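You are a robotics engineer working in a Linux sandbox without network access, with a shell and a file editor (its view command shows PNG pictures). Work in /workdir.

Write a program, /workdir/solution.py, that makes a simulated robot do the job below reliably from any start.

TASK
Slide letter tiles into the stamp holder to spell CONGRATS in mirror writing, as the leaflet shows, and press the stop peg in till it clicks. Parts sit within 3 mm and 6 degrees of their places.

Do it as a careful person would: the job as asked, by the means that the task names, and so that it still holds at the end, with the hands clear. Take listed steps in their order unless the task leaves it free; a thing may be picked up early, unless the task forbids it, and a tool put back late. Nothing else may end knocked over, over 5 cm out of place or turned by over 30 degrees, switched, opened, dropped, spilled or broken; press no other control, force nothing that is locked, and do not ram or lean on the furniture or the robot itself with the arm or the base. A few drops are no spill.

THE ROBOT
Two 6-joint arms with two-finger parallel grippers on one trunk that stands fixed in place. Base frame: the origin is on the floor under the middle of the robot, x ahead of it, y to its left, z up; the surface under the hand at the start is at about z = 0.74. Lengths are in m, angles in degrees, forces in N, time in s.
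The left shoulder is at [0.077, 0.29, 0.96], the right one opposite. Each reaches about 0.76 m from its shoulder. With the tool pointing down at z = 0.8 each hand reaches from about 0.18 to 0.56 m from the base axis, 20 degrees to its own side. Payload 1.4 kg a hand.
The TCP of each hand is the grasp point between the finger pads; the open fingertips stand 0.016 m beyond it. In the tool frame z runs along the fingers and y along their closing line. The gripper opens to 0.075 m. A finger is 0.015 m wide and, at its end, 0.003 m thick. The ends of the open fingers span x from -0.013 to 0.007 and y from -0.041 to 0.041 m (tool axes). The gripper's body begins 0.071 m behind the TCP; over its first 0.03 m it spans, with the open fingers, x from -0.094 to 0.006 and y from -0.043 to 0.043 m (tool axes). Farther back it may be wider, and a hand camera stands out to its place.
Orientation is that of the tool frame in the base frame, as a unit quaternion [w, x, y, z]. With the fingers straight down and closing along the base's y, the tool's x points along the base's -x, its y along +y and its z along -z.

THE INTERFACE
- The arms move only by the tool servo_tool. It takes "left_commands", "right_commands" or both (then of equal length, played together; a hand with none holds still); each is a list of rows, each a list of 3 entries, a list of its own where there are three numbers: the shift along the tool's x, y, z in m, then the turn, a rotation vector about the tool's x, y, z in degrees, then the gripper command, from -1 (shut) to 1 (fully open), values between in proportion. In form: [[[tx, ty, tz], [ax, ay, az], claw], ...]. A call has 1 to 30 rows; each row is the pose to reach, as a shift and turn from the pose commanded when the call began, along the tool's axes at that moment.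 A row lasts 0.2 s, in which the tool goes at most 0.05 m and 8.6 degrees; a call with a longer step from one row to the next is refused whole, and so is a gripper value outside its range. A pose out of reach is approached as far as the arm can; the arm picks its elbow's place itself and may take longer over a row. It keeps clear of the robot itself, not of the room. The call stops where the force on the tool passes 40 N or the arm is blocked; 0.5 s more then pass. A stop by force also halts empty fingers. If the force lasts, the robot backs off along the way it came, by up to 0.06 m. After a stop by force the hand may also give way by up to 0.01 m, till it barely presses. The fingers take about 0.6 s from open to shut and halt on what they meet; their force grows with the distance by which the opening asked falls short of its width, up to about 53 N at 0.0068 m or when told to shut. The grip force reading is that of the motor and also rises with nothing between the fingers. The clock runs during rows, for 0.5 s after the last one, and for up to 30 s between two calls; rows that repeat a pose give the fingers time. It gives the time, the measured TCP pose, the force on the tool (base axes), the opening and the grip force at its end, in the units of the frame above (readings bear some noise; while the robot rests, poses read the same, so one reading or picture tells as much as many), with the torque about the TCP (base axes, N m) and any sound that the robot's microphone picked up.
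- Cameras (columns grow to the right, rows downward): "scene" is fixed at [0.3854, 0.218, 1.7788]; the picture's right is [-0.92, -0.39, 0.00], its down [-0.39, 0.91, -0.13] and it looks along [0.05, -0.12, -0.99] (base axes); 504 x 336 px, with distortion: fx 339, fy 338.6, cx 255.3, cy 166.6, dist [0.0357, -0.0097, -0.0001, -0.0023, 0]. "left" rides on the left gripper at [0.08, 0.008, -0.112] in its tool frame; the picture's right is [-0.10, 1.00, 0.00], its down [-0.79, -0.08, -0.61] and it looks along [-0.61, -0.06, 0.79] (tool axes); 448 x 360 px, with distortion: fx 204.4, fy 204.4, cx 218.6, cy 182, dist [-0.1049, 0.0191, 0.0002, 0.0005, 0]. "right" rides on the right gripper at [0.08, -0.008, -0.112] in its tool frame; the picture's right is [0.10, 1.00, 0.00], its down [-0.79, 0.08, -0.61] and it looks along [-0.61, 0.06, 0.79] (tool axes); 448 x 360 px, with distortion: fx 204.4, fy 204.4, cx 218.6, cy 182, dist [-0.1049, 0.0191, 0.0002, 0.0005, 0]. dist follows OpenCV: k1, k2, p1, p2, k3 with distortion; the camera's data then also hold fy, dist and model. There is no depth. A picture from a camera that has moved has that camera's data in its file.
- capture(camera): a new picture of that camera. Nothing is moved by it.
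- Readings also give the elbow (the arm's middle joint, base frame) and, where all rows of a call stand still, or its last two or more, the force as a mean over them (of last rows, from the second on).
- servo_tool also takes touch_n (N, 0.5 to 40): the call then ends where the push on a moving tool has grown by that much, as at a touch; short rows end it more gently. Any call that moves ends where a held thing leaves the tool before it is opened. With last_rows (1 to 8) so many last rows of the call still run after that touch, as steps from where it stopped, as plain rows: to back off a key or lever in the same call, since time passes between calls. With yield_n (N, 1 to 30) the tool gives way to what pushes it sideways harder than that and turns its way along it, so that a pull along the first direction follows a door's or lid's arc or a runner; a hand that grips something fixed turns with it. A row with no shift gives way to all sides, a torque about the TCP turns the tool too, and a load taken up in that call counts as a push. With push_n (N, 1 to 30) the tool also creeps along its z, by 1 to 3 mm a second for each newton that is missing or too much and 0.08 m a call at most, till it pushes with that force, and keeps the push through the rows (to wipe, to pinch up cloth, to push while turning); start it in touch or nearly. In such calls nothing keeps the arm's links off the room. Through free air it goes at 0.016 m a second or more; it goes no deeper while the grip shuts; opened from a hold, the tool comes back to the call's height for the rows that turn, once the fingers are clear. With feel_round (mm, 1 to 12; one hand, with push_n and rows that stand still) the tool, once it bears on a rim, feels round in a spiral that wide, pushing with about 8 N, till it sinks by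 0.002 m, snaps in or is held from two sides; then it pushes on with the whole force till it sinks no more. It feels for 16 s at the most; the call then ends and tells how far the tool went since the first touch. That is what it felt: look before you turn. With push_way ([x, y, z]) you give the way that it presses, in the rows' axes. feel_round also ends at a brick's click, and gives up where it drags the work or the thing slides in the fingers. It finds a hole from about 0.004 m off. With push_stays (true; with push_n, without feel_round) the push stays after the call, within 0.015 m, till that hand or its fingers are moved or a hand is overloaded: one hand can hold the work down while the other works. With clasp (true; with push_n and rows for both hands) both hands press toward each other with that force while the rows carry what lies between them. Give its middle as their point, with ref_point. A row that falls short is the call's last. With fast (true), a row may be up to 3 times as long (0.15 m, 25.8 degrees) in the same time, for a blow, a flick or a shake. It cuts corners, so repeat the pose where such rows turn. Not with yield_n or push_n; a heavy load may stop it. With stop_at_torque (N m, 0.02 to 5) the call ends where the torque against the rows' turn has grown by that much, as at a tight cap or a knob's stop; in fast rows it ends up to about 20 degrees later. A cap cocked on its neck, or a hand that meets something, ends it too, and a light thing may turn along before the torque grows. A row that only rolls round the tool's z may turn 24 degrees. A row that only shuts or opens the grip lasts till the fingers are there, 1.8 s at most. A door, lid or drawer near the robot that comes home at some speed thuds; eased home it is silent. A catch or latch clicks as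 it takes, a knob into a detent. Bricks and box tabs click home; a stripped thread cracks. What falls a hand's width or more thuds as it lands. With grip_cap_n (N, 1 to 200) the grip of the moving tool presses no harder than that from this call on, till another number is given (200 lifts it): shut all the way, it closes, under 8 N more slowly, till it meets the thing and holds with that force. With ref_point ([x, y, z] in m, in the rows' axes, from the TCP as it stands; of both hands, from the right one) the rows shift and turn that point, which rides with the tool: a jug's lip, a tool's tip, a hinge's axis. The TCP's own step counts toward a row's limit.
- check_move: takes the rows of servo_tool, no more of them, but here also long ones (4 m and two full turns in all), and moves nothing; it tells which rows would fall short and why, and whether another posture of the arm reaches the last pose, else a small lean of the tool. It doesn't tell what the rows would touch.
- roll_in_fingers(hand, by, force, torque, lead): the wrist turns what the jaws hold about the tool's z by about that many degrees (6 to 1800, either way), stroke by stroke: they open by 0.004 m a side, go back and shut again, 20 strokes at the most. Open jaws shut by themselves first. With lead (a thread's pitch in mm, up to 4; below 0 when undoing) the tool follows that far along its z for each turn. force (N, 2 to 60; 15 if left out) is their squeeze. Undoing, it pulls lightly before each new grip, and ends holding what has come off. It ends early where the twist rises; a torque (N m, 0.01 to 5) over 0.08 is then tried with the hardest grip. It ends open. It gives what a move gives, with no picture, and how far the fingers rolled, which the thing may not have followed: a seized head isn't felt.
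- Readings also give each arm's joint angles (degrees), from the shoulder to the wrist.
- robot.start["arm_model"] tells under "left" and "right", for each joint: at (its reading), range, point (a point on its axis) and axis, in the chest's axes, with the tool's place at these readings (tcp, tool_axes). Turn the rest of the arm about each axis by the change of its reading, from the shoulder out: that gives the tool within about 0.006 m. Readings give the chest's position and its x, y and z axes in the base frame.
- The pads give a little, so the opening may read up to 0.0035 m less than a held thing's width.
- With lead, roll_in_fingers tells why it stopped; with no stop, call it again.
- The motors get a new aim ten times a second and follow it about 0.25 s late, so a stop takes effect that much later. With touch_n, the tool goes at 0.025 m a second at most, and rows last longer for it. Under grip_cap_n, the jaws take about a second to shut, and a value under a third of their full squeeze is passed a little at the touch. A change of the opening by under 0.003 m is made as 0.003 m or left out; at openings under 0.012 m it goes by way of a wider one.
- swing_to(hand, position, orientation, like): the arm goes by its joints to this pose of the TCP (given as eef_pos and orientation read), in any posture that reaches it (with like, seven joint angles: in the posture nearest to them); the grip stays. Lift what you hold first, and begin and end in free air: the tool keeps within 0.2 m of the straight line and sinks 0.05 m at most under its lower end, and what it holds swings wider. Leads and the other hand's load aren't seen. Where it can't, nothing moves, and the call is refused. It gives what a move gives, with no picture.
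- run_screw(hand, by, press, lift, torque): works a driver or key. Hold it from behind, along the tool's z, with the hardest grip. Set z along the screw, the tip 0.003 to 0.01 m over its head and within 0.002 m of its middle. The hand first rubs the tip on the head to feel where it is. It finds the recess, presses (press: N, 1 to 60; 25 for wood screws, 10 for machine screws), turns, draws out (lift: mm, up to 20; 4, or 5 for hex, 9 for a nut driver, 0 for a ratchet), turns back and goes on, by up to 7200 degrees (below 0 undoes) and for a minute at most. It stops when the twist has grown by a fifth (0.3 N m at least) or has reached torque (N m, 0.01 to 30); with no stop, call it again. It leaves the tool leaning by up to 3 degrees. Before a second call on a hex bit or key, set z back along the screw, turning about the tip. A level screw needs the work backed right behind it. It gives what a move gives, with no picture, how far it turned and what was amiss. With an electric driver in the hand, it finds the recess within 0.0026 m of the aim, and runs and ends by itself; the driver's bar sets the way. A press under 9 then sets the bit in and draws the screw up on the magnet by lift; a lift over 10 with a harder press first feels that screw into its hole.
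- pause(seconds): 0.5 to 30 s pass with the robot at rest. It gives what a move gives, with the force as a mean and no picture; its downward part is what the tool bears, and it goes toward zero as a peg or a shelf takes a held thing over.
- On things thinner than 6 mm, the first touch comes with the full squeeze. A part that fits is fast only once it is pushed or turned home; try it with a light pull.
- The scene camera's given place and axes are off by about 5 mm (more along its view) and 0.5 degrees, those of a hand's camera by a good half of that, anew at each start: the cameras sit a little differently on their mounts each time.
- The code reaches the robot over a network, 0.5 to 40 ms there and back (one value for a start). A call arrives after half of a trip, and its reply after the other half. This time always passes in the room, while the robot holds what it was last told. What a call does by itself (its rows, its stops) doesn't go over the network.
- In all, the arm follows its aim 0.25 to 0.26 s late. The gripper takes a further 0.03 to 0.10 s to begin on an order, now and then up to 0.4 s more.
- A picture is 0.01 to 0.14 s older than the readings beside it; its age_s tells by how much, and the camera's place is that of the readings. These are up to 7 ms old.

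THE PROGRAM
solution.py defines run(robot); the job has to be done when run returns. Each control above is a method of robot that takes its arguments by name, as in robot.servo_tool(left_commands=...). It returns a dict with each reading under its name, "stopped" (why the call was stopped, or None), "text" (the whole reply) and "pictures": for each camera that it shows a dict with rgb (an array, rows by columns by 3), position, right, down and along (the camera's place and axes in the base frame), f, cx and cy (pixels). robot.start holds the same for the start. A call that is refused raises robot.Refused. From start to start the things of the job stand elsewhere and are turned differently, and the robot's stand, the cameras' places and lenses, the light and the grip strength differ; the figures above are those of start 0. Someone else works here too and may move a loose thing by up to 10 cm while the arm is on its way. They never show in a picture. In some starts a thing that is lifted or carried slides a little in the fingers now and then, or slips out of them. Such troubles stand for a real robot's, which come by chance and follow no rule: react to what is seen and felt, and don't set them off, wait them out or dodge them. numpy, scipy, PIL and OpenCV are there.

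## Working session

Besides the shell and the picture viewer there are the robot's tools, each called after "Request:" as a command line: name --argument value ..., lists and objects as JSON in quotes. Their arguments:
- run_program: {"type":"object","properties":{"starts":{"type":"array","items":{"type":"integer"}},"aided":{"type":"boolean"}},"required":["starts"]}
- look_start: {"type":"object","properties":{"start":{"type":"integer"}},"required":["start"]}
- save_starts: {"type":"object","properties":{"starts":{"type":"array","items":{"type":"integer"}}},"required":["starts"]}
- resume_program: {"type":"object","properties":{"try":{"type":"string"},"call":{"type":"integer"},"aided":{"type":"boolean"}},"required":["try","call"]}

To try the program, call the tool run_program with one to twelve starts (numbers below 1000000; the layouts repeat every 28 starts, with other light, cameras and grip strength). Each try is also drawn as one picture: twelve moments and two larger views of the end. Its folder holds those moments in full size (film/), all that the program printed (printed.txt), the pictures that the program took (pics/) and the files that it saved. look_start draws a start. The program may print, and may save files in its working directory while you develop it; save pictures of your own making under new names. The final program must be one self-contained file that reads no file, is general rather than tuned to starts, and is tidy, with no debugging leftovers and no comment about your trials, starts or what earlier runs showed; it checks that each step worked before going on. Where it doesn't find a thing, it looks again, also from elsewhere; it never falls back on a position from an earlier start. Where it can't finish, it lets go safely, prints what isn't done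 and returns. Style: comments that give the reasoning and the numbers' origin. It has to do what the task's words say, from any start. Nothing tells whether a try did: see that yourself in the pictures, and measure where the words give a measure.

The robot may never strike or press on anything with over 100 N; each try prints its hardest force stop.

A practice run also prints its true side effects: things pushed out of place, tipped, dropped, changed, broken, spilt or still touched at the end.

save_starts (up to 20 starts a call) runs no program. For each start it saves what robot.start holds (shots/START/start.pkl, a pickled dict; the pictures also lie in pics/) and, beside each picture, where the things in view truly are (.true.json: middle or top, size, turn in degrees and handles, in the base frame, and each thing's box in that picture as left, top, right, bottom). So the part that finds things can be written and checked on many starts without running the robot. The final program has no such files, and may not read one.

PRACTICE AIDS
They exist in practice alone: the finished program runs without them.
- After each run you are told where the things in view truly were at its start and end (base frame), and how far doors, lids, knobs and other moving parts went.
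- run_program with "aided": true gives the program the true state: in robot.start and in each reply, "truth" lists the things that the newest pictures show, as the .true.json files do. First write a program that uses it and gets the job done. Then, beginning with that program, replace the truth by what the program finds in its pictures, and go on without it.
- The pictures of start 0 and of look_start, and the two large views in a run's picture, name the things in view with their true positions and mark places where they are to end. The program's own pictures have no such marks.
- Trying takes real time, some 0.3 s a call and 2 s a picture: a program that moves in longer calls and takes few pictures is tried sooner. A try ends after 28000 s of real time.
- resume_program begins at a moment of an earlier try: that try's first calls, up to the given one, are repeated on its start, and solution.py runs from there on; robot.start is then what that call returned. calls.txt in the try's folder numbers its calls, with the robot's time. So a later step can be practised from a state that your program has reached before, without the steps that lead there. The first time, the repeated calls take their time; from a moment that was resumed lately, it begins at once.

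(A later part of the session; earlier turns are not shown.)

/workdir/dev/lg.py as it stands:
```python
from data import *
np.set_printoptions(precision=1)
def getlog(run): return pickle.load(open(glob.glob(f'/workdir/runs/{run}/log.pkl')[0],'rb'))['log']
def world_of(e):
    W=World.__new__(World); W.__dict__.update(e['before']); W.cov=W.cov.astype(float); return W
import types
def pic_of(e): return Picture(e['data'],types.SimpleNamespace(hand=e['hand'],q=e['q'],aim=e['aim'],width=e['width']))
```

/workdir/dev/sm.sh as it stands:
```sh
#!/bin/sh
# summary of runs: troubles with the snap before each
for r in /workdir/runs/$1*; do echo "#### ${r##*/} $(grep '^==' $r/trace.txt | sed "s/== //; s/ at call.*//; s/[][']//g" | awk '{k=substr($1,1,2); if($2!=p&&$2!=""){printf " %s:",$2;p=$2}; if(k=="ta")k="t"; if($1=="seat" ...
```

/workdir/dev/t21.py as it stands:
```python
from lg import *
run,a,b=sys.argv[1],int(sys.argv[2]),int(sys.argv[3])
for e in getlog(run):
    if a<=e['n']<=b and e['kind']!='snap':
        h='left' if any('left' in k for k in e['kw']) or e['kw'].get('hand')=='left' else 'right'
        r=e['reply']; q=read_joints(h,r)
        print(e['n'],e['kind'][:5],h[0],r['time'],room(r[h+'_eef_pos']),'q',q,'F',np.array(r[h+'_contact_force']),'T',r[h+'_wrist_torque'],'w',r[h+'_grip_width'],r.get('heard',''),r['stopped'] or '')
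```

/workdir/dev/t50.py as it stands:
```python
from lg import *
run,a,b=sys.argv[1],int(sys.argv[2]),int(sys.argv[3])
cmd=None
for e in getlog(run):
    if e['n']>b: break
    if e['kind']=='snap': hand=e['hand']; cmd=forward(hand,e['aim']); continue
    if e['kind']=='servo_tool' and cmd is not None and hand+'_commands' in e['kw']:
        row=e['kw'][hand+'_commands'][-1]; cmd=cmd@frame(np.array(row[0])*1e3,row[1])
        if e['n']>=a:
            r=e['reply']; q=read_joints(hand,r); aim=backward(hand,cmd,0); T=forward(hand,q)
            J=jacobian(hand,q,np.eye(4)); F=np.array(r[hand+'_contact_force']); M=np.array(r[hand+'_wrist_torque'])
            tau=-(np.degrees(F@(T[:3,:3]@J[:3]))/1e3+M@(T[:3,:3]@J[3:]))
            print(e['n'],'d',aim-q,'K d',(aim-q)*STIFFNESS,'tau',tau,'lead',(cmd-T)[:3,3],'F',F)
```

Request:
run_program --starts '[56,85,86,59,61,62,92,66,95,69,70,99]'

```text
start 56: the program ran to its end; ended at 1030 s after 645 calls; force stops 0; side effects: none; picture: runs/039_start56/film.png
truly, at the start (base frame, m): stamp holder middle [0.432, 0.091, 0.751], turned 32.0 degrees; letter s tile middle [0.624, 0.032, 0.752], turned -102.0 degrees; letter t tile middle [0.496, -0.103, 0.752], turned -137.0 degrees; letter a tile middle [0.438, -0.083, 0.752], turned -20.0 degrees; letter r tile middle [0.571, 0.216, 0.752], turned -128.0 degrees; letter g tile middle [0.471, -0.026, 0.752], turned 163.0 degrees; letter n tile middle [0.303, -0.156, 0.752], turned 180.0 degrees; letter o tile middle [0.692, 0.064, 0.752], turned 55.0 degrees; letter c tile middle [0.553, -0.087, 0.752], turned -36.0 degrees; teal stop peg middle [0.283, -0.232, 0.761], turned 175.0 degrees; letter y tile middle [0.368, -0.205, 0.752], turned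 -119.0 degrees; peg block middle [0.283, -0.232, 0.747], turned -95.0 degrees; letter e tile middle [0.552, 0.078, 0.752], turned -144.0 degrees; red velvet bar middle [0.152, -0.4, 0.753], turned -126.0 degrees
truly, at the end (base frame, m): stamp holder middle [0.432, 0.091, 0.751], turned 32.0 degrees; letter s tile middle [0.355, 0.044, 0.766], turned -148.0 degrees; letter t tile middle [0.374, 0.055, 0.766], turned 32.0 degrees; letter a tile middle [0.392, 0.067, 0.766], turned 32.0 degrees; letter r tile middle [0.411, 0.078, 0.766], turned 32.0 degrees; letter g tile middle [0.429, 0.09, 0.766], turned 32.0 degrees; letter n tile middle [0.448, 0.101, 0.766], turned -148.0 degrees; letter o tile middle [0.466, 0.113, 0.766], turned 32.0 degrees; letter c tile middle [0.485, 0.124, 0.766], turned 32.0 degrees; teal stop peg middle [0.505, 0.137, 0.761], turned -66.0 degrees; peg block middle [0.283, -0.231, 0.747], turned -95.0 degrees; red velvet bar middle [0.152, -0.4, 0.753], turned -126.0 degrees; letter y tile middle [0.368, -0.205, 0.752], turned -119.0 degrees
truly, parts that move: pink box inner wall turns from 90 (shut) to 0 (open) degrees: -0 at the start, -0 to -0 on the way, -0 at the end

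start 85: the program ran to its end; ended at 901 s after 517 calls; force stops 0; side effects: none; picture: runs/039_start85/film.png
truly, at the start (base frame, m): stamp holder middle [0.38, -0.078, 0.751], turned -137.0 degrees; letter s tile middle [0.554, -0.036, 0.752], turned -119.0 degrees; letter t tile middle [0.291, 0.021, 0.752], turned 179.0 degrees; letter a tile middle [0.339, 0.056, 0.752], turned 118.0 degrees; letter r tile middle [0.604, 0.027, 0.752], turned -130.0 degrees; letter g tile middle [0.529, 0.126, 0.752], turned 11.0 degrees; letter n tile middle [0.462, -0.111, 0.752], turned -164.0 degrees; letter o tile middle [0.213, -0.142, 0.752], turned 65.0 degrees; letter c tile middle [0.41, 0.062, 0.752], turned 165.0 degrees; teal stop peg middle [0.23, -0.263, 0.761], turned 147.0 degrees; letter y tile middle [0.332, -0.24, 0.752], turned -119.0 degrees; peg block middle [0.23, -0.263, 0.747], turned -123.0 degrees; stamp leaflet middle [0.545, -0.334, 0.873], turned -127.0 degrees; letter e tile middle [0.516, 0.042, 0.752], turned -144.0 degrees
truly, at the end (base frame, m): stamp holder middle [0.38, -0.078, 0.751], turned -137.0 degrees; letter s tile middle [0.446, -0.017, 0.766], turned -137.0 degrees; letter t tile middle [0.43, -0.032, 0.766], turned -137.0 degrees; letter a tile middle [0.414, -0.047, 0.766], turned -137.0 degrees; letter r tile middle [0.398, -0.061, 0.766], turned -137.0 degrees; letter g tile middle [0.382, -0.076, 0.766], turned -137.0 degrees; letter n tile middle [0.366, -0.091, 0.766], turned 43.0 degrees; letter o tile middle [0.35, -0.106, 0.766], turned 43.0 degrees; letter c tile middle [0.334, -0.121, 0.766], turned -137.0 degrees; teal stop peg middle [0.317, -0.137, 0.761], turned 163.0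 degrees; stamp leaflet middle [0.545, -0.334, 0.873], turned -127.0 degrees; letter y tile middle [0.332, -0.24, 0.752], turned -119.0 degrees; peg block middle [0.231, -0.263, 0.747], turned -123.0 degrees
truly, parts that move: pink box inner wall turns from 90 (shut) to 0 (open) degrees: -0 at the start, -0 to -0 on the way, -0 at the end; pink box wall top turns from 90 (shut) to 0 (open) degrees: -0 at the start, -0 to -0 on the way, -0 at the end

start 86: the program ran to its end; ended at 921 s after 552 calls; force stops 0; side effects: none; picture: runs/039_start86/film.png
truly, at the start (base frame, m): stamp holder middle [0.275, 0.116, 0.751], turned -76.0 degrees; letter s tile middle [0.459, 0.249, 0.752], turned -76.0 degrees; letter t tile middle [0.279, -0.111, 0.752], turned -109.0 degrees; letter a tile middle [0.466, -0.021, 0.752], turned -159.0 degrees; letter r tile middle [0.36, 0.133, 0.752], turned -178.0 degrees; letter g tile middle [0.532, -0.143, 0.752], turned 72.0 degrees; letter n tile middle [0.511, 0.183, 0.752], turned -102.0 degrees; letter o tile middle [0.442, 0.321, 0.752], turned -158.0 degrees; letter c tile middle [0.562, 0.151, 0.752], turned -18.0 degrees; teal stop peg middle [0.323, -0.173, 0.761], turned -172.0 degrees; peg block middle [0.323, -0.173, 0.747], turned -82.0 degrees; letter y tile middle [0.455, -0.085, 0.752], turned -74.0 degrees; letter e tile middle [0.385, 0.245, 0.752], turned -99.0 degrees; lemon bar middle [0.35, -0.375, 0.753], turned -94.0 degrees; red velvet bar middle [0.44, -0.375, 0.753], turned -81.0 degrees
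truly, at the end (base frame, m): stamp holder middle [0.275, 0.116, 0.751], turned -76.0 degrees; letter s tile middle [0.254, 0.203, 0.766], turned -76.0 degrees; letter t tile middle [0.259, 0.182, 0.766], turned -76.0 degrees; letter a tile middle [0.264, 0.161, 0.766], turned -76.0 degrees; letter r tile middle [0.27, 0.14, 0.766], turned -76.0 degrees; letter g tile middle [0.275, 0.119, 0.766], turned -76.0 degrees; letter n tile middle [0.28, 0.097, 0.766], turned -76.0 degrees; letter o tile middle [0.285, 0.076, 0.766], turned -76.0 degrees; letter c tile middle [0.29, 0.055, 0.766], turned -76.0 degrees; teal stop peg middle [0.295, 0.032, 0.762], turned -113.0 degrees; lemon bar middle [0.35, -0.375, 0.753], turned -94.0 degrees; letter e tile middle [0.385, 0.245, 0.752], turned -99.0 degrees; brownie middle [0.345, -0.465, 0.753], turned -85.0 degrees; red velvet bar middle [0.44, -0.375, 0.753], turned -81.0 degrees; peg block middle [0.323, -0.173, 0.747], turned -82.0 degrees; blondie middle [0.435, -0.465, 0.753], turned -98.0 degrees

start 59: the program ran to its end; ended at 1785 s after 1134 calls; force stops 0; side effects: none; picture: runs/039_start59/film.png
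truly, at the start (base frame, m): stamp holder middle [0.473, -0.127, 0.751], turned 51.0 degrees; letter s tile middle [0.69, -0.146, 0.752], turned -156.0 degrees; letter t tile middle [0.373, -0.078, 0.752], turned -6.0 degrees; letter a tile middle [0.541, 0.014, 0.752], turned 24.0 degrees; letter r tile middle [0.423, -0.027, 0.752], turned -123.0 degrees; letter g tile middle [0.312, -0.309, 0.752], turned -59.0 degrees; letter n tile middle [0.524, -0.185, 0.752], turned -173.0 degrees; letter o tile middle [0.585, -0.211, 0.752], turned -53.0 degrees; letter c tile middle [0.458, 0.067, 0.752], turned -22.0 degrees; teal stop peg middle [0.34, -0.226, 0.761], turned 153.0 degrees; peg block middle [0.34, -0.226, 0.747], turned -117.0 degrees; letter y tile middle [0.438, -0.276, 0.752], turned -119.0 degrees; lemon bar middle [0.159, -0.407, 0.753], turned -139.0 degrees; red velvet bar middle [0.223, -0.47, 0.753], turned -126.0 degrees; letter e tile middle [0.622, 0.007, 0.752], turned -144.0 degrees; stamp leaflet middle [0.751, -0.321, 0.873], turned -136.0 degrees
truly, at the end (base frame, m): stamp holder middle [0.473, -0.127, 0.751], turned 51.0 degrees; letter s tile middle [0.417, -0.197, 0.766], turned -129.0 degrees; letter t tile middle [0.43, -0.18, 0.766], turned 51.0 degrees; letter a tile middle [0.444, -0.163, 0.766], turned 51.0 degrees; letter r tile middle [0.458, -0.146, 0.766], turned 51.0 degrees; letter g tile middle [0.471, -0.129, 0.766], turned 51.0 degrees; letter n tile middle [0.485, -0.112, 0.766], turned -129.0 degrees; letter o tile middle [0.499, -0.095, 0.766], turned 51.0 degrees; letter c tile middle [0.513, -0.078, 0.766], turned 51.0 degrees; teal stop peg middle [0.264, -0.188, 0.755], turned -22.0 degrees; peg block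 middle [0.345, -0.228, 0.747], turned -117.0 degrees; red velvet bar middle [0.223, -0.47, 0.753], turned -126.0 degrees; lemon bar middle [0.159, -0.407, 0.753], turned -139.0 degrees; letter y tile middle [0.438, -0.276, 0.752], turned -119.0 degrees; blondie middle [0.156, -0.53, 0.753], turned -143.0 degrees
truly, parts that move: pink box inner wall turns from 90 (shut) to 0 (open) degrees: -0 at the start, -0 to -0 on the way, -0 at the end
peg did not go into its seat
peg did not go into its seat
peg did not go into its seat
peg is not where it should be
peg is not where it should be
peg is not where it should be
peg is not where it should be
peg is not where it should be
Not put in: peg

start 61: the program ran to its end; ended at 1046 s after 618 calls; force stops 0; side effects: none; picture: runs/039_start61/film.png
truly, at the start (base frame, m): stamp holder middle [0.525, 0.104, 0.751], turned -132.0 degrees; letter s tile middle [0.666, 0.038, 0.752], turned -162.0 degrees; letter t tile middle [0.495, -0.081, 0.752], turned -121.0 degrees; letter a tile middle [0.404, -0.052, 0.752], turned 9.0 degrees; letter r tile middle [0.289, -0.045, 0.752], turned 159.0 degrees; letter g tile middle [0.338, -0.16, 0.752], turned 20.0 degrees; letter n tile middle [0.581, -0.107, 0.752], turned -173.0 degrees; letter o tile middle [0.608, -0.025, 0.752], turned -88.0 degrees; letter c tile middle [0.369, -0.113, 0.752], turned 65.0 degrees; teal stop peg middle [0.247, -0.174, 0.761], turned 125.0 degrees; letter y tile middle [0.438, -0.205, 0.752], turned -119.0 degrees; peg block middle [0.247, -0.174, 0.747], turned -145.0 degrees; lemon bar middle [0.159, -0.336, 0.753], turned -139.0 degrees; red velvet bar middle [0.223, -0.4, 0.753], turned -126.0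 degrees; letter e tile middle [0.622, 0.078, 0.752], turned -144.0 degrees; blondie middle [0.156, -0.46, 0.753], turned -143.0 degrees
truly, at the end (base frame, m): stamp holder middle [0.525, 0.104, 0.751], turned -132.0 degrees; letter s tile middle [0.585, 0.171, 0.766], turned -132.0 degrees; letter t tile middle [0.57, 0.155, 0.766], turned -132.0 degrees; letter a tile middle [0.555, 0.139, 0.766], turned -132.0 degrees; letter r tile middle [0.541, 0.123, 0.766], turned -132.0 degrees; letter g tile middle [0.526, 0.107, 0.766], turned -132.0 degrees; letter n tile middle [0.512, 0.09, 0.766], turned -132.0 degrees; letter o tile middle [0.497, 0.074, 0.766], turned -132.0 degrees; letter c tile middle [0.483, 0.058, 0.766], turned -132.0 degrees; teal stop peg middle [0.466, 0.04, 0.761], turned -36.0 degrees; red velvet bar middle [0.223, -0.4, 0.753], turned -126.0 degrees; lemon bar middle [0.159, -0.336, 0.753], turned -139.0 degrees; blondie middle [0.156, -0.46, 0.753], turned -143.0 degrees; peg block middle [0.247, -0.173, 0.747], turned -145.0 degrees; letter y tile middle [0.438, -0.205, 0.752], turned -119.0 degrees
truly, parts that move: pink box inner wall turns from 90 (shut) to 0 (open) degrees: -0 at the start, -0 to -0 on the way, -0 at the end
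the fingers missed S

start 62: the program ran to its end; ended at 1091 s after 642 calls; force stops 0; side effects: none; picture: runs/039_start62/film.png
truly, at the start (base frame, m): stamp holder middle [0.525, 0.024, 0.751], turned 135.0 degrees; letter s tile middle [0.692, 0.139, 0.752], turned -130.0 degrees; letter t tile middle [0.485, 0.192, 0.752], turned -40.0 degrees; letter a tile middle [0.23, -0.117, 0.752], turned 121.0 degrees; letter r tile middle [0.612, 0.052, 0.752], turned 6.0 degrees; letter g tile middle [0.51, -0.157, 0.752], turned 33.0 degrees; letter n tile middle [0.332, 0.015, 0.752], turned -115.0 degrees; letter o tile middle [0.424, 0.168, 0.752], turned -13.0 degrees; letter c tile middle [0.587, 0.203, 0.752], turned -117.0 degrees; teal stop peg middle [0.31, -0.109, 0.761], turned 139.0 degrees; peg block middle [0.31, -0.109, 0.747], turned -131.0 degrees; letter y tile middle [0.438, -0.134, 0.752], turned -119.0 degrees; lemon bar middle [0.159, -0.265, 0.753], turned -139.0 degrees; letter e tile middle [0.622, 0.148, 0.752], turned -144.0 degrees; red velvet bar middle [0.223, -0.329, 0.753], turned -126.0 degrees; blondie middle [0.156, -0.389, 0.753], turned -143.0 degrees
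truly, at the end (base frame, m): stamp holder middle [0.525, 0.024, 0.751], turned 135.0 degrees; letter s tile middle [0.589, -0.04, 0.766], turned -45.0 degrees; letter t tile middle [0.573, -0.025, 0.766], turned 135.0 degrees; letter a tile middle [0.558, -0.009, 0.766], turned 135.0 degrees; letter r tile middle [0.542, 0.006, 0.766], turned 135.0 degrees; letter g tile middle [0.527, 0.021, 0.766], turned 135.0 degrees; letter n tile middle [0.512, 0.037, 0.766], turned -45.0 degrees; letter o tile middle [0.496, 0.052, 0.766], turned 135.0 degrees; letter c tile middle [0.48, 0.067, 0.766], turned 135.0 degrees; teal stop peg middle [0.463, 0.085, 0.761], turned -173.0 degrees; red velvet bar middle [0.223, -0.329, 0.753], turned -126.0 degrees; blondie middle [0.156, -0.389, 0.753], turned -143.0 degrees; lemon bar middle [0.159, -0.265, 0.753], turned -139.0 degrees; peg block middle [0.31, -0.108, 0.747], turned -130.0 degrees; letter y tile middle [0.438, -0.134, 0.752], turned -119.0 degrees

start 92: the program ran to its end; ended at 723 s after 408 calls; force stops 0; side effects: none; picture: runs/039_start92/film.png
truly, at the start (base frame, m): stamp holder middle [0.431, 0.024, 0.751], turned 159.0 degrees; letter s tile middle [0.572, -0.061, 0.752], turned -135.0 degrees; letter t tile middle [0.344, -0.12, 0.752], turned 137.0 degrees; letter a tile middle [0.409, -0.11, 0.752], turned 58.0 degrees; letter r tile middle [0.492, -0.136, 0.752], turned -55.0 degrees; letter g tile middle [0.176, -0.238, 0.752], turned -37.0 degrees; letter n tile middle [0.249, -0.291, 0.752], turned 56.0 degrees; letter o tile middle [0.608, 0.007, 0.752], turned -119.0 degrees; letter c tile middle [0.606, 0.14, 0.752], turned 45.0 degrees; teal stop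 peg middle [0.24, -0.086, 0.761], turned 117.0 degrees; letter y tile middle [0.368, -0.205, 0.752], turned -119.0 degrees; peg block middle [0.24, -0.086, 0.747], turned -153.0 degrees; letter e tile middle [0.552, 0.078, 0.752], turned -144.0 degrees; red velvet bar middle [0.152, -0.4, 0.753], turned -126.0 degrees; stamp leaflet middle [0.608, -0.233, 0.873], turned -133.0 degrees
truly, at the end (base frame, m): stamp holder middle [0.431, 0.024, 0.751], turned 159.0 degrees; letter s tile middle [0.515, -0.008, 0.766], turned 159.0 degrees; letter t tile middle [0.495, -0.001, 0.766], turned 159.0 degrees; letter a tile middle [0.475, 0.007, 0.766], turned 159.0 degrees; letter r tile middle [0.454, 0.015, 0.766], turned 159.0 degrees; letter g tile middle [0.176, -0.238, 0.752], turned -37.0 degrees; letter n tile middle [0.249, -0.291, 0.752], turned 56.0 degrees; letter o tile middle [0.608, 0.007, 0.752], turned -119.0 degrees; letter c tile middle [0.606, 0.14, 0.752], turned 45.0 degrees; teal stop peg middle [0.24, -0.086, 0.761], turned 117.0 degrees; letter y tile middle [0.368, -0.205, 0.752], turned -119.0 degrees; red velvet bar middle [0.152, -0.4, 0.753], turned -126.0 degrees; stamp leaflet middle [0.608, -0.233, 0.873], turned -133.0 degrees
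truly, parts that move: pink box inner wall turns from 90 (shut) to 0 (open) degrees: -0 at the start, -0 to -0 on the way, -0 at the end; pink box wall top turns from 90 (shut) to 0 (open) degrees: -0 at the start, -0 to -0 on the way, -0 at the end
Not put in: G, N, O, C, peg

start 66: the program ran to its end; ended at 978 s after 602 calls; force stops 0; side effects: none; picture: runs/039_start66/film.png
truly, at the start (base frame, m): stamp holder middle [0.395, -0.086, 0.751], turned -33.0 degrees; letter s tile middle [0.649, -0.035, 0.752], turned -110.0 degrees; letter t tile middle [0.445, 0.041, 0.752], turned -128.0 degrees; letter a tile middle [0.337, -0.2, 0.752], turned -155.0 degrees; letter r tile middle [0.705, 0.097, 0.752], turned -4.0 degrees; letter g tile middle [0.499, 0.081, 0.752], turned -179.0 degrees; letter n tile middle [0.525, -0.227, 0.752], turned -79.0 degrees; letter o tile middle [0.26, -0.113, 0.752], turned 146.0 degrees; letter c tile middle [0.554, -0.178, 0.752], turned -102.0 degrees; teal stop peg middle [0.25, -0.245, 0.761], turned 127.0 degrees; letter y tile middle [0.403, -0.24, 0.752], turned -119.0 degrees; peg block middle [0.25, -0.245, 0.747], turned -143.0 degrees; red velvet bar middle [0.187, -0.435, 0.753], turned -126.0 degrees; stamp leaflet middle [0.667, -0.304, 0.873], turned -132.0 degrees; blondie middle [0.12, -0.495, 0.753], turned -143.0 degrees; letter e tile middle [0.587, 0.042, 0.752], turned -144.0 degrees
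truly, at the end (base frame, m): stamp holder middle [0.395, -0.086, 0.751], turned -33.0 degrees; letter s tile middle [0.319, -0.037, 0.766], turned 147.0 degrees; letter t tile middle [0.338, -0.049, 0.766], turned -33.0 degrees; letter a tile middle [0.356, -0.061, 0.766], turned -33.0 degrees; letter r tile middle [0.374, -0.073, 0.766], turned -33.0 degrees; letter g tile middle [0.393, -0.084, 0.766], turned -33.0 degrees; letter n tile middle [0.411, -0.096, 0.766], turned -33.0 degrees; letter o tile middle [0.429, -0.108, 0.766], turned 147.0 degrees; letter c tile middle [0.448, -0.12, 0.766], turned -33.0 degrees; teal stop peg middle [0.468, -0.133, 0.761], turned 67.0 degrees; peg block middle [0.252, -0.245, 0.747], turned -142.0 degrees; red velvet bar middle [0.187, -0.435, 0.753], turned -126.0 degrees; letter y tile middle [0.403, -0.24, 0.752], turned -119.0 degrees; blondie middle [0.12, -0.495, 0.753], turned -143.0 degrees
truly, parts that move: pink box inner wall turns from 90 (shut) to 0 (open) degrees: -0 at the start, -0 to -0 on the way, -0 at the end

start 95: the program ran to its end; ended at 994 s after 614 calls; force stops 1, the hardest at 40 N; side effects: none; picture: runs/039_start95/film.png
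truly, at the start (base frame, m): stamp holder middle [0.465, 0.056, 0.751], turned 44.0 degrees; letter s tile middle [0.715, 0.059, 0.752], turned -139.0 degrees; letter t tile middle [0.339, -0.165, 0.752], turned 14.0 degrees; letter a tile middle [0.354, -0.052, 0.752], turned 102.0 degrees; letter r tile middle [0.509, 0.189, 0.752], turned 120.0 degrees; letter g tile middle [0.565, 0.022, 0.752], turned 103.0 degrees; letter n tile middle [0.489, -0.1, 0.752], turned -140.0 degrees; letter o tile middle [0.531, -0.051, 0.752], turned -86.0 degrees; letter c tile middle [0.435, 0.181, 0.752], turned 132.0 degrees; teal stop peg middle [0.262, -0.08, 0.761], turned 142.0 degrees; peg block middle [0.262, -0.08, 0.747], turned -128.0 degrees; letter y tile middle [0.438, -0.134, 0.752], turned -119.0 degrees; lemon bar middle [0.159, -0.265, 0.753], turned -139.0 degrees; red velvet bar middle [0.223, -0.329, 0.753], turned -126.0 degrees; letter e tile middle [0.622, 0.148, 0.752], turned -144.0 degrees
truly, at the end (base frame, m): stamp holder middle [0.465, 0.056, 0.751], turned 44.0 degrees; letter s tile middle [0.4, -0.007, 0.766], turned -136.0 degrees; letter t tile middle [0.416, 0.008, 0.766], turned 44.0 degrees; letter a tile middle [0.431, 0.023, 0.766], turned 44.0 degrees; letter r tile middle [0.447, 0.038, 0.766], turned 44.0 degrees; letter g tile middle [0.462, 0.054, 0.766], turned 44.0 degrees; letter n tile middle [0.478, 0.069, 0.766], turned -136.0 degrees; letter o tile middle [0.494, 0.084, 0.766], turned 44.0 degrees; letter c tile middle [0.51, 0.099, 0.766], turned 44.0 degrees; teal stop peg middle [0.527, 0.116, 0.761], turned -83.0 degrees; red velvet bar middle [0.223, -0.329, 0.753], turned -126.0 degrees; blondie middle [0.156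, -0.389, 0.753], turned -143.0 degrees; lemon bar middle [0.159, -0.265, 0.753], turned -139.0 degrees
truly, parts that move: pink box left front ear turns from 90 (shut) to 0 (open) degrees: -0 at the start, -0 to -0 on the way, -0 at the end

start 69: the program ran to its end; ended at 1013 s after 617 calls; force stops 0; side effects: none; picture: runs/039_start69/film.png
truly, at the start (base frame, m): stamp holder middle [0.4, -0.087, 0.751], turned -48.0 degrees; letter s tile middle [0.618, 0.083, 0.752], turned -124.0 degrees; letter t tile middle [0.564, -0.134, 0.752], turned 151.0 degrees; letter a tile middle [0.509, 0.056, 0.752], turned -139.0 degrees; letter r tile middle [0.646, 0.18, 0.752], turned 117.0 degrees; letter g tile middle [0.545, -0.001, 0.752], turned 63.0 degrees; letter n tile middle [0.492, -0.22, 0.752], turned 142.0 degrees; letter o tile middle [0.448, -0.041, 0.752], turned -145.0 degrees; letter c tile middle [0.445, 0.107, 0.752], turned -148.0 degrees; teal stop peg middle [0.263, -0.221, 0.761], turned 135.0 degrees; letter y tile middle [0.403, -0.24, 0.752], turned -119.0 degrees; peg block middle [0.263, -0.221, 0.747], turned -135.0 degrees; red velvet bar middle [0.187, -0.435, 0.753], turned -126.0 degrees; stamp leaflet middle [0.705, -0.287, 0.873], turned -117.0 degrees; blondie middle [0.12, -0.495, 0.753], turned -143.0 degrees; letter e tile middle [0.587, 0.042, 0.752], turned -144.0 degrees
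truly, at the end (base frame, m): stamp holder middle [0.4, -0.087, 0.751], turned -48.0 degrees; letter s tile middle [0.34, -0.019, 0.766], turned 132.0 degrees; letter t tile middle [0.354, -0.036, 0.766], turned -48.0 degrees; letter a tile middle [0.369, -0.052, 0.766], turned -48.0 degrees; letter r tile middle [0.383, -0.068, 0.766], turned -48.0 degrees; letter g tile middle [0.398, -0.084, 0.766], turned -48.0 degrees; letter n tile middle [0.412, -0.101, 0.766], turned 132.0 degrees; letter o tile middle [0.427, -0.117, 0.766], turned 132.0 degrees; letter c tile middle [0.442, -0.133, 0.766], turned -48.0 degrees; teal stop peg middle [0.458, -0.151, 0.761], turned 27.0 degrees; peg block middle [0.264, -0.22, 0.747], turned -135.0 degrees; red velvet bar middle [0.187, -0.435, 0.753], turned -126.0 degrees; letter y tile middle [0.403, -0.24, 0.752], turned -119.0 degrees; blondie middle [0.12, -0.495, 0.753], turned -143.0 degrees
truly, parts that move: pink box inner wall turns from 90 (shut) to 0 (open) degrees: -0 at the start, -0 to -0 on the way, -0 at the end

start 70: the program ran to its end; ended at 979 s after 561 calls; force stops 0; side effects: none; picture: runs/039_start70/film.png
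truly, at the start (base frame, m): stamp holder middle [0.388, 0.014, 0.751], turned -125.0 degrees; letter s tile middle [0.642, 0.019, 0.752], turned -132.0 degrees; letter t tile middle [0.498, -0.131, 0.752], turned -159.0 degrees; letter a tile middle [0.211, -0.077, 0.752], turned 49.0 degrees; letter r tile middle [0.482, -0.008, 0.752], turned -89.0 degrees; letter g tile middle [0.591, -0.055, 0.752], turned -59.0 degrees; letter n tile middle [0.533, -0.033, 0.752], turned -20.0 degrees; letter o tile middle [0.285, -0.272, 0.752], turned 76.0 degrees; letter c tile middle [0.424, -0.128, 0.752], turned -172.0 degrees; teal stop peg middle [0.237, -0.175, 0.761], turned 152.0 degrees; peg block middle [0.237, -0.175, 0.747], turned -118.0 degrees; letter y tile middle [0.368, -0.205, 0.752], turned -119.0 degrees; letter e tile middle [0.552, 0.078, 0.752], turned -144.0 degrees; red velvet bar middle [0.152, -0.4, 0.753], turned -126.0 degrees; stamp leaflet middle [0.592, -0.331, 0.873], turned -140.0 degrees
truly, at the end (base frame, m): stamp holder middle [0.388, 0.014, 0.751], turned -125.0 degrees; letter s tile middle [0.44, 0.087, 0.766], turned -125.0 degrees; letter t tile middle [0.428, 0.069, 0.766], turned -125.0 degrees; letter a tile middle [0.415, 0.051, 0.766], turned -125.0 degrees; letter r tile middle [0.402, 0.034, 0.766], turned -125.0 degrees; letter g tile middle [0.39, 0.016, 0.766], turned -125.0 degrees; letter n tile middle [0.377, -0.002, 0.766], turned 55.0 degrees; letter o tile middle [0.364, -0.02, 0.766], turned 55.0 degrees; letter c tile middle [0.352, -0.037, 0.766], turned -125.0 degrees; teal stop peg middle [0.337, -0.057, 0.761], turned 177.0 degrees; red velvet bar middle [0.152, -0.4, 0.753], turned -126.0 degrees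; letter y tile middle [0.368, -0.205, 0.752], turned -119.0 degrees; peg block middle [0.237, -0.175, 0.747], turned -118.0 degrees; stamp leaflet middle [0.592, -0.331, 0.873], turned -140.0 degrees
truly, parts that move: pink box inner wall turns from 90 (shut) to 0 (open) degrees: -0 at the start, -0 to -0 on the way, -0 at the end; pink box wall top turns from 90 (shut) to 0 (open) degrees: -0 at the start, -0 to -0 on the way, -0 at the end; pink box front wall turns from 90 (shut) to 0 (open) degrees: -0 at the start, -0 to -0 on the way, -0 at the end

start 99: the program ran to its end; ended at 1080 s after 633 calls; force stops 0; side effects: none; picture: runs/039_start99/film.png
truly, at the start (base frame, m): stamp holder middle [0.472, 0.013, 0.751], turned -140.0 degrees; letter s tile middle [0.626, -0.023, 0.752], turned -91.0 degrees; letter t tile middle [0.37, 0.11, 0.752], turned 95.0 degrees; letter a tile middle [0.48, 0.141, 0.752], turned 165.0 degrees; letter r tile middle [0.314, 0.044, 0.752], turned 48.0 degrees; letter g tile middle [0.55, 0.198, 0.752], turned 98.0 degrees; letter n tile middle [0.591, -0.077, 0.752], turned -133.0 degrees; letter o tile middle [0.676, 0.087, 0.752], turned -60.0 degrees; letter c tile middle [0.436, -0.22, 0.752], turned 131.0 degrees; teal stop peg middle [0.277, -0.093, 0.761], turned 159.0 degrees; peg block middle [0.277, -0.093, 0.747], turned -111.0 degrees; lemon bar middle [0.159, -0.265, 0.753], turned -139.0 degrees; letter y tile middle [0.438, -0.134, 0.752], turned -119.0 degrees; red velvet bar middle [0.223, -0.329, 0.753], turned -126.0 degrees; letter e tile middle [0.622, 0.148, 0.752], turned -144.0 degrees; blondie middle [0.156, -0.389, 0.753], turned -143.0 degrees
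truly, at the end (base frame, m): stamp holder middle [0.472, 0.013, 0.751], turned -140.0 degrees; letter s tile middle [0.541, 0.071, 0.766], turned -140.0 degrees; letter t tile middle [0.524, 0.057, 0.766], turned -140.0 degrees; letter a tile middle [0.507, 0.043, 0.766], turned -140.0 degrees; letter r tile middle [0.49, 0.029, 0.766], turned -140.0 degrees; letter g tile middle [0.474, 0.015, 0.766], turned -140.0 degrees; letter n tile middle [0.457, 0.001, 0.766], turned -140.0 degrees; letter o tile middle [0.44, -0.013, 0.766], turned -140.0 degrees; letter c tile middle [0.424, -0.027, 0.766], turned -140.0 degrees; teal stop peg middle [0.405, -0.042, 0.761], turned 108.0 degrees; red velvet bar middle [0.223, -0.329, 0.753], turned -126.0 degrees; blondie middle [0.156, -0.389, 0.753], turned -143.0 degrees; lemon bar middle [0.159, -0.265, 0.753], turned -139.0 degrees
S is not where it should be
```

```bash
cd /workdir && sh dev/sm.sh 039 | grep -v "heard: snap\|^end\|^cpu" | cut -c1-250; sed -n "/take \['G'\]/,\$p" runs/039_start92/trace.txt | cut -c1-150 | sed 's/  */ /g' | head -14
```

```text
#### 039_start56 su, S:t,s,st,t,s,p, T:t,s,st,t,s,p, A:t,s,p, R:t,s,st,t,s,p, G:t,s,p, N:t,s,p, O:t,s,st,t,s,p, C:t,s,p, peg:t,s,pr,
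#### 039_start59 su, S:se,t,s,p, T:t,s,p, A:t,s,p, R:t,s,p, G:t,s,p, N:t,s,p, O:t,s,p, C:t,s,p, peg:t,s,pr,re,s,re,s,re,s,pu,t,s,re,s,re,s,re,s,re,s,re,pu,
  call 565 servo_tool ['stopped in row 7 (right hand): the arm was blocked; the commanded pose is now the measured one']
 657 seat r peg w20.3 share 0.89 h 0.95 est [90.3 -0.4 14.5 -0.4 -0.7 0.1]  << peg did not go into its seat
 741 seat r peg w20.3 share 0.80 h 1.00 est [90.3 -2. 16.3 -0.3 0.1 -0.1]  << peg did not go into its seat
 894 seat r peg w20.3 share 0.89 h 0.95 est [94.3 -4.3 19.5 -0.7 -0.6 0.3]  << peg did not go into its seat
1026 seat r peg w20.8 share 0.48 h 0.97 est [94.5 -1.4 19.3 -0.4 -1.1 0.3]  << peg ?
1039 seat r peg w20.8 share 0.43 h 0.95 est [91.4 0. 20.2 0.1 -0.1 -0.1]  << peg ?
1098 seat r peg w20.8 share 0.14 h 0.97 est [95.2 -2.4 20.7 -0.3 -1. 0. ]  << peg ?
1106 seat r peg w20.8 share 0.14 h 0.96 est [90.1 -1. 40.4 -0.1 0. -0. ]  << peg ?
1114 seat r peg w20.8 share 0.10 h 0.94 est [90.6 -1.3 40. 0.1 0.1 -0.1]  << peg ?
#### 039_start61 su, S:t,re,se,t,s,p, T:t,s,p, A:t,s,p, R:t,s,p, G:t,s,p, N:t,s,p, O:t,s,p, C:t,s,p, peg:t,s,pr,
 93 approach l S w53.8 share 0.90 h 0.94 est [-45.3 149.7 0. 0. 0. 149.2]  << the fingers missed S
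#### 039_start62 su, S:se,t,dr,se,t,s,p, T:t,s,p, A:t,s,p, R:t,s,st,t,s,p, G:t,s,p, N:t,s,p, O:t,s,p, C:t,s,p, peg:t,s,pr,
#### 039_start66 su, S:t,s,st,t,s,p, T:t,s,p, A:t,s,p, R:se,t,s,p, G:t,s,st,t,s,p, N:t,s,p, O:t,s,p, C:t,s,p, peg:t,s,pr,
#### 039_start69 su, S:t,s,p, T:t,s,st,t,s,p, A:t,s,st,t,s,p, R:se,t,s,st,t,s,p, G:t,s,p, N:t,s,p, O:t,s,p, C:t,s,st,t,s,p, peg:t,s,pr,
#### 039_start70 su, S:t,s,p, T:t,s,p, A:t,s,p, R:t,s,p, G:t,s,p, N:t,s,p, O:t,s,p, C:t,s,p, peg:t,s,pr,
#### 039_start85 su, S:t,s,p, T:t,s,p, A:t,s,p, R:t,s,p, G:t,s,p, N:t,s,p, O:t,s,p, C:t,s,p, peg:t,s,pr,
#### 039_start86 su, S:t,s,p, T:t,s,p, A:t,s,p, R:t,s,p, G:t,s,st,t,s,p, N:t,s,p, O:t,s,p, C:t,s,p, peg:t,s,pr,
#### 039_start92 su, S:t,s,p, T:t,s,p, A:t,s,p, R:t,s,p, G:t,dr,t,dr,t,dr,t,dr,t,dr,t,dr,t,dr,t,dr,t,dr,t,dr,t,dr,t,dr,t,dr,t,dr,t,dr,t,dr,t,dr,t,dr,t,dr,t,dr,t,dr,t,dr,t,dr,t,dr,t,dr,t,dr,t,dr,t,dr,t,dr,t,dr,t,dr,t,dr,t,dr,t,dr,t,dr,t,dr,t,dr,t,dr,t
#### 039_start95 su, S:se,t,dr,se,t,s,p, T:t,s,p, A:t,s,p, R:t,s,p, G:t,s,p, N:t,s,p, O:t,s,p, C:t,s,p, peg:t,s,pr,
#### 039_start99 su, S:t,re,se,t,s,p, T:t,s,p, A:t,s,p, R:t,s,p, G:t,s,p, N:t,s,p, O:t,dr,se,t,s,p, C:t,s,p, peg:t,s,pr,
 63 approach r S w54.3 share 0.00 h 0.96 est [ -95.7 126.2 0. -0. -0. -130.7]  << S ?
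== take ['G'] at call 285
== drag ['G'] at call 285
 289 approach r G w53.8 share 0.98 h -1.00 est [143.8 336.5 0. 0. 0. 164.6] F [ 1. 0.4 -0.3] strain [-0.3 -0.3 0.1 -0.6 -0.1 0.8]
== take ['G'] at call 289
== drag ['G'] at call 289
 292 approach r G w53.8 share 0.96 h -1.00 est [143.8 336.5 0. 0. 0. 164.5] F [ 0.5 -0.1 -0.3] strain [-0.2 -0.3 -0.4 -0.1 -0. 0.1]
== take ['G'] at call 292
== drag ['G'] at call 292
 295 approach r G w53.8 share 0.93 h -1.00 est [143.8 336.5 0. 0. 0. 164.3] F [-0.3 0.5 -0.4] strain [-0.2 -0.2 0.1 -0.1 -0.1 0. ]
== take ['G'] at call 295
== drag ['G'] at call 295
 298 approach r G w53.8 share 0.91 h -1.00 est [143.8 336.5 0. 0. 0. 164.2] F [-0.6 -0.5 -1.5] strain [-0.1 -0.3 -0.5 -0. -0. 0.1]
== take ['G'] at call 298
== drag ['G'] at call 298
```

```bash
cd /workdir && sed -n "/take \['peg'\]/,\$p" runs/039_start59/trace.txt | cut -c1-190 | sed 's/  */ /g' | head -48
```

```text
== take ['peg'] at call 526
 532 approach r peg w54.0 share 1.00 h 0.92 est [-162.1 41.7 6. 0. 0. -51.6] F [-0.1 -0.5 1. ] strain [ 0. -0. 0.1 -0.6 0.4 0.4]
 535 approach r peg w54.0 share 1.00 h 0.87 est [-162.2 41.8 6. 0. 0. -51.6] F [0.1 0.1 1.5] strain [ 0.2 0.8 1.1 -1. 0.6 0.7]
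 539 take r peg w20.3 share 1.00 h 0.89 inhand [10.1 -0.1 36.3] F [ 0.1 0.9 -1.9] strain [-0. -1. -1.4 1.2 -0.2 -0.2]
== seat ['peg'] at call 539
 542 seat r peg w20.3 share 1.00 h 0.92 est [89.7 -4.3 39.9 -0.6 -0. -1.1] F [ 1.2 -0.6 1.4] strain [ 0.1 1.8 0. -0.2 -0.5 -0.5]
 545 seat r peg w20.3 share 0.89 h 0.90 est [89.4 -0.5 17.2 -0.4 0.1 -0.2] F [-0.2 -0.1 1. ] strain [ 0.1 2. -0.3 -0.2 -1.1 -0.9]
 550 seat r peg w20.3 share 0.94 h 0.97 est [87.6 1.9 17.1 -0.2 0.3 4.3] F [ 3.1 1.5 -1.1] strain [ 0.2 -2.3 0. 0.4 -0.7 -0.7]
 554 seat r peg w20.3 share 0.94 h 0.95 est [86.9 0.1 17.6 -0.4 0.2 5. ] F [ 2. 1.6 -1.7] strain [-0.3 -2.3 0.1 0.2 -0.7 -0.4]
 557 seat r peg w20.3 share 1.00 h 0.95 est [85.7 0.5 14.6 0.1 0.4 0.2] F [3.5 2. 4.6] strain [ 0. 0.6 1.5 -2.2 0.5 0.5]
== press ['peg'] at call 557
 call 565 servo_tool ['stopped in row 7 (right hand): the arm was blocked; the commanded pose is now the measured one']
 567 seat r peg w20.3 share 0.88 h 0.92 est [97.1 0.5 6.3 0.2 -2. 0.4] F [1.5 1. 3.3] strain [-0. 0.1 0. 0.1 0. -0. ]
 570 seat r peg w20.3 share 0.88 h 0.95 est [90.5 0.4 8.1 0.1 0. -0.1] F [-5.1 -2. 0.3] strain [ 0.1 0.8 -2.1 2.3 0.8 0.5]
 580 seat r peg w20.3 share 0.68 h 1.00 est [88.1 0.5 18.7 0.6 0.7 -6. ] F [ 4.5 2.4 -1.7] strain [-0.4 -2.6 0.3 1.3 1.1 1. ]
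 590 seat r peg w20.3 share 0.77 h 0.96 est [88.2 -0.2 19.4 0.5 0.6 -5.8] F [ 0.2 1.2 -1. ] strain [-0.3 -2.2 -0.4 1.7 0.9 0.9]
 600 seat r peg w20.3 share 0.71 h 0.95 est [88.1 0.6 18.2 0.7 0.4 -6. ] F [ 2.7 1.8 -1.4] strain [-0.3 -2. 0.4 2.1 1.2 0.9]
 611 seat r peg w20.3 share 0.81 h 0.95 est [91.3 1.3 7.3 0.1 -1.1 0.1] F [0.2 0.6 5.4] strain [ 0. 1.1 0. 0.8 -0.2 -0.9]
 613 seat r peg w20.3 share 0.81 h 0.89 est [91.4 1.2 7. 0.1 -1.2 0.1] F [1.1 0.5 4.4] strain [ 0. 1.1 0. 0.8 -0.2 -0.9]
 616 seat r peg w20.3 share 0.81 h 0.90 est [90.9 1.2 8.9 0.4 0.2 -0.1] F [-3.7 -2. -0.2] strain [ 0. 0.7 -1.4 1.6 1. 0.3]
 626 seat r peg w20.3 share 0.67 h 0.81 est [88.7 1.1 17. 0.1 0.5 -1.2] F [ 1.7 1.5 -1.5] strain [-0. -2.3 0.2 1.6 -0.2 -1. ]
 636 seat r peg w20.3 share 0.76 h 1.00 est [88.5 0.7 18.1 0.7 0.4 -4.8] F [ 5. 3.1 -1. ] strain [-0.4 -1.9 -0.4 1.9 1.6 1. ]
 646 seat r peg w20.3 share 0.83 h 0.98 est [88.4 -0.8 20.6 0.5 0.8 -5.9] F [-0.5 -0.2 -1.6] strain [-0.4 -1.9 0.1 1.9 1.4 0.8]
 655 seat r peg w20.3 share 0.89 h 0.95 est [90.3 -0.4 14.6 -0.3 -0.7 0. ] F [1.3 1.4 2.1] strain [ 0. -0.2 0.5 -0.4 -0.6 -0.8]
 657 seat r peg w20.3 share 0.89 h 0.95 est [90.3 -0.4 14.5 -0.4 -0.7 0.1] F [1.2 1. 2.9] strain [ 0. -0.2 0.5 -0.4 -0.6 -0.7]
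!! trouble peg did not go into its seat
== recover [] at call 657
 662 recover r peg w20.3 share 0.77 h 0.98 est [82.1 3. 36.6 0.5 -1.1 -0. ] F [3.5 1.9 1. ] strain [-0. -0. 0.1 -0.1 0. -0.1]
== seat ['peg'] at call 662
 665 seat r peg w20.3 share 0.72 h 0.89 est [89.2 -3. 39. 0.4 0. -0.2] F [-0.5 -1. 2. ] strain [ 0.3 1.1 1.3 -1. 0.3 0.3]
 668 seat r peg w20.3 share 0.74 h 0.93 est [91. -1.7 17.3 0. -0.2 -0.2] F [ 1.4 -0.6 1.8] strain [ 0.4 1.4 0.8 -0.6 0.7 0.5]
 674 seat r peg w20.3 share 0.86 h 0.91 est [87.9 0.3 18.1 -0.2 1.2 -2.5] F [-0.3 -0.1 2.1] strain [ 0.3 2.2 -0.2 2.1 1. -0.6]
 677 seat r peg w20.3 share 0.89 h 0.93 est [89.6 -0.5 13.9 -0.5 0.2 0. ] F [ 3.6 1.8 -1.2] strain [-0.4 -1.3 0.5 -0.3 -0.8 -0.7]
 679 seat r peg w20.3 share 0.89 h 0.90 est [89.3 -0.6 14.1 -0.5 1.1 0. ] F [4.2 3. 0.1] strain [-0.4 -1.2 0.5 -0.3 -0.8 -0.7]
 682 seat r peg w20.3 share 0.71 h 0.93 est [88.9 0.5 15.4 -0.2 1.2 -0.2] F [ 5.7 2.5 -1. ] strain [-0.1 -1.9 0. -0.4 -1.1 0.6]
 689 seat r peg w20.3 share 0.76 h 0.92 est [87.7 0.3 18.4 -0.1 1.3 2.7] F [-0.5 0.6 1.7] strain [-0.5 2.1 0.1 1.3 0.2 -0.9]
 692 seat r peg w20.3 share 0.81 h 0.96 est [92. -0.2 14.7 -0.5 -0.2 0.3] F [6. 2.6 0.5] strain [-0.1 -1.4 0.9 -0.3 0.2 0.8]
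 694 seat r peg w20.3 share 0.86 h 0.98 est [91.6 -0. 14.6 -0.5 0.2 0.4] F [6. 1.7 0.7] strain [-0.1 -1.4 0.9 -0.3 0.2 0.8]
 698 seat r peg w20.3 share 0.74 h 0.98 est [92.9 -0.8 20.7 0.1 0.1 -0.1] F [ 1.5 1.3 -2.3] strain [-0.2 -2.1 -0.4 0.5 -0.5 0.7]
 708 seat r peg w20.3 share 0.85 h 0.98 est [88.2 2.7 17.1 1. 0.4 9.6] F [-4.2 -1. 2.3] strain [-0.8 1.6 -0. 0.6 0.9 -1.1]
 718 seat r peg w20.3 share 0.90 h 1.00 est [88.2 2. 16.6 1.8 0.4 7.5] F [-0.9 1.5 3.1] strain [-0.7 1.6 -0. 1. 1.9 0.4]
 728 seat r peg w20.3 share 0.90 h 0.97 est [88.2 1.4 16.4 2. 0.6 6.3] F [0.8 1.1 3.2] strain [-0.6 1.5 0. 1.1 1.9 0.3]
 739 seat r peg w20.3 share 0.85 h 0.98 est [90.4 -1.9 16.2 -0.3 -0.4 -0.1] F [ 4.6 2. -0.4] strain [ 0.1 -1.2 0.9 -0.7 0.8 0.6]
 741 seat r peg w20.3 share 0.80 h 1.00 est [90.3 -2. 16.3 -0.3 0.1 -0.1] F [4.9 2.8 0.5] strain [ 0.1 -1.2 0.9 -0.7 0.8 0.6]
!! trouble peg did not go into its seat
== recover [] at call 741
 746 recover r peg w20.3 share 0.73 h 0.98 est [89.2 -1.5 46.1 -0.3 1.9 -0.1] F [-0.7 0.1 -0.1] strain [ 0. -0.1 -0. 0. -0. 0. ]
== seat ['peg'] at call 746
```

```bash
cd /workdir/dev && python t21.py 039_start59 550 581 | grep -v pause | cut -c1-170; python t50.py 039_start59 555 566 | cut -c1-200; python show.py 039_start59 554 557 567 570 580 611
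```

```text
551 servo r 989.7 [528.5 -60.6  54.9] q [ 26.6  60.8  54.6  48.8  -8.6 -28.7] F [ 1.7  1.9 -2. ] T [-0.01, -0.03, -0.06] w 0.0203  
552 servo r 991.3 [528.8 -62.1  55.2] q [ 26.5  60.8  54.5  49.   -8.6 -28.9] F [ 2.8  0.9 -1.8] T [-0.03, -0.05, -0.11] w 0.0203  
555 servo r 995.1 [526.9 -61.7  50.8] q [ 26.7  60.7  55.7  47.5  -7.2 -23.7] F [2.3 1.5 3.7] T [0.01, 0.08, 0.09] w 0.0203  
558 servo r 999.5 [526.3 -62.5  49.3] q [ 26.6  60.9  55.7  47.6  -7.2 -23.7] F [-1.9 -1.4  8.9] T [0.05, 0.0, 0.01] w 0.0203  
559 servo r 1002.5 [526.4 -62.5  49.3] q [ 26.6  60.9  55.7  47.6  -7.2 -23.7] F [-2.2 -0.7  9.1] T [0.04, -0.02, -0.01] w 0.0203  
560 servo r 1005.5 [526.5 -62.5  49.2] q [ 26.6  61.   55.6  47.7  -7.2 -23.7] F [-4.7 -2.   7.7] T [0.01, -0.04, 0.04] w 0.0203  
561 servo r 1008.5 [526.4 -62.2  49.2] q [ 26.7  60.8  56.   47.4  -7.2 -23.7] F [-2.8 -1.2  9.9] T [0.03, 0.01, 0.0] w 0.0203  
562 servo r 1011.6 [526.1 -61.4  49.5] q [ 26.8  60.8  56.   47.4  -7.2 -23.7] F [0.3 0.1 8.9] T [0.02, 0.01, 0.0] w 0.0203  
563 servo r 1014.6 [526.8 -62.3  49.3] q [ 26.6  60.8  56.   47.3  -7.2 -23.7] F [2.5 1.6 9.3] T [0.01, 0.01, -0.01] w 0.0203  
564 servo r 1017.5 [532.7 -55.9  42.2] q [ 26.7  61.7  56.   44.6  -8.1 -23.7] F [2.5 1.5 6.1] T [0.1, -0.08, 0.01] w 0.0203  
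565 servo r 1019.5 [533.6 -54.5  42.6] q [ 26.7  61.7  55.9  44.4  -8.3 -23.6] F [0.8 0.7 5. ] T [-0.03, -0.02, 0.01] w 0.0203  stopped in row 7 (right hand): the arm was
568 servo r 1022.7 [530.5 -57.6  46. ] q [ 26.8  62.3  53.7  47.6  -7.3 -23.4] F [-4.6 -1.3  0.7] T [0.08, -0.06, 0.04] w 0.0203  
571 servo r 1025.5 [531.3 -59.1  55.7] q [ 26.9  61.8  52.6  49.5  -6.9 -24.9] F [ 1.1  1.1 -1.9] T [0.07, -0.06, -0.08] w 0.0203  
572 servo r 1027.1 [531.6 -59.8  56.8] q [ 26.9  61.8  52.3  49.5  -5.5 -19.7] F [-0.6  0.  -2.1] T [0.05, -0.03, 0.1] w 0.0203  
573 servo r 1028.6 [531.  -59.4  57.3] q [ 26.8  61.8  52.2  50.1  -7.  -24.2] F [-1.5  0.2 -2.4] T [0.03, -0.09, -0.07] w 0.0203  
574 servo r 1030.2 [530. -59.  59.] q [ 26.8  61.7  52.   50.2  -6.2 -19.7] F [ 2.4  1.7 -1.4] T [0.03, 0.0, 0.08] w 0.0203  
575 servo r 1031.8 [529.2 -58.   57.9] q [ 26.9  61.6  52.3  50.2  -7.4 -24.2] F [ 4.5  3.1 -0.9] T [-0.03, -0.08, -0.06] w 0.0203  
576 servo r 1033.3 [528.8 -58.2  57.2] q [ 26.9  61.5  52.7  49.7  -6.5 -21. ] F [ 8.1  3.5 -0.2] T [0.02, 0.02, 0.06] w 0.0203  
577 servo r 1034.9 [530.2 -60.7  57.2] q [ 26.6  61.5  52.7  49.6  -6.1 -19.6] F [ 2.5  1.5 -2.3] T [0.04, -0.01, 0.08] w 0.0203  
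578 servo r 1036.4 [530.4 -61.2  57.3] q [ 26.6  61.5  52.7  49.5  -5.7 -17.7] F [ 3.8  3.  -1.5] T [0.07, -0.02, 0.08] w 0.0203  
581 servo r 1039.2 [530.1 -60.1  57.6] q [ 26.5  61.5  52.7  49.9  -7.8 -24.5] F [ 3.2  2.1 -1.4] T [0.01, -0.07, -0.05] w 0.0203  
555 d [ 0.   0.6  1.5 -2.2  0.5  0.6] K d [ 0.   0.8  2.1 -0.4  0.1  0.1] tau [-0.2  2.3  1.8  0.7  0.1  0.1] lead [ -0.3  -1.  -11.1] F [2.3 1.5 3.7]
558 d [-0.   3.2  1.8  1.7  0.6  0.1] K d [-0.   4.5  2.5  0.3  0.1  0. ] tau [ 0.2  4.1  1.8 -0.3  0.  -0. ] lead [-23.8 -14.1 -35.9] F [-1.9 -1.4  8.9]
559 d [-0.   3.2  1.8  1.7  0.6  0.1] K d [-0.   4.5  2.6  0.3  0.1  0. ] tau [-0.2  4.2  1.8 -0.3  0.1 -0.1] lead [-23.9 -14.1 -36. ] F [-2.2 -0.7  9.1]
560 d [-0.   3.1  1.9  1.6  0.6  0.1] K d [-0.   4.4  2.7  0.3  0.1  0. ] tau [-0.2  3.   0.6 -1.   0.1 -0.1] lead [-24.  -14.1 -35.8] F [-4.7 -2.   7.7]
561 d [-0.1  3.3  1.6  1.9  0.6  0.1] K d [-0.1  4.6  2.2  0.3  0.1  0. ] tau [-0.1  4.5  1.8 -0.5  0.1 -0.1] lead [-23.9 -14.4 -35.9] F [-2.8 -1.2  9.9]
562 d [-0.2  3.3  1.6  1.9  0.6  0.1] K d [-0.2  4.7  2.2  0.3  0.1  0. ] tau [0.  4.5 2.5 0.3 0.  0. ] lead [-23.6 -15.2 -36.1] F [0.3 0.1 8.9]
563 d [-0.   3.3  1.5  2.   0.6  0.1] K d [-0.   4.7  2.2  0.4  0.1  0. ] tau [-0.1  5.2  3.4  1.   0.1  0. ] lead [-24.3 -14.3 -36. ] F [2.5 1.6 9.3]
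564 d [-0.1  2.4  1.5  4.7  1.5  0.1] K d [-0.1  3.3  2.1  0.8  0.3  0. ] tau [-0.1  3.8  2.7  1.   0.1  0.1] lead [-30.2 -20.7 -28.9] F [2.5 1.5 6.1]
565 d [-0.1  2.4  1.6  4.9  1.7 -0. ] K d [-0.1  3.3  2.3  0.9  0.3 -0. ] tau [-0.1  2.8  1.7  0.4  0.   0. ] lead [-31.1 -22.1 -29.3] F [0.8 0.7 5. ]
```

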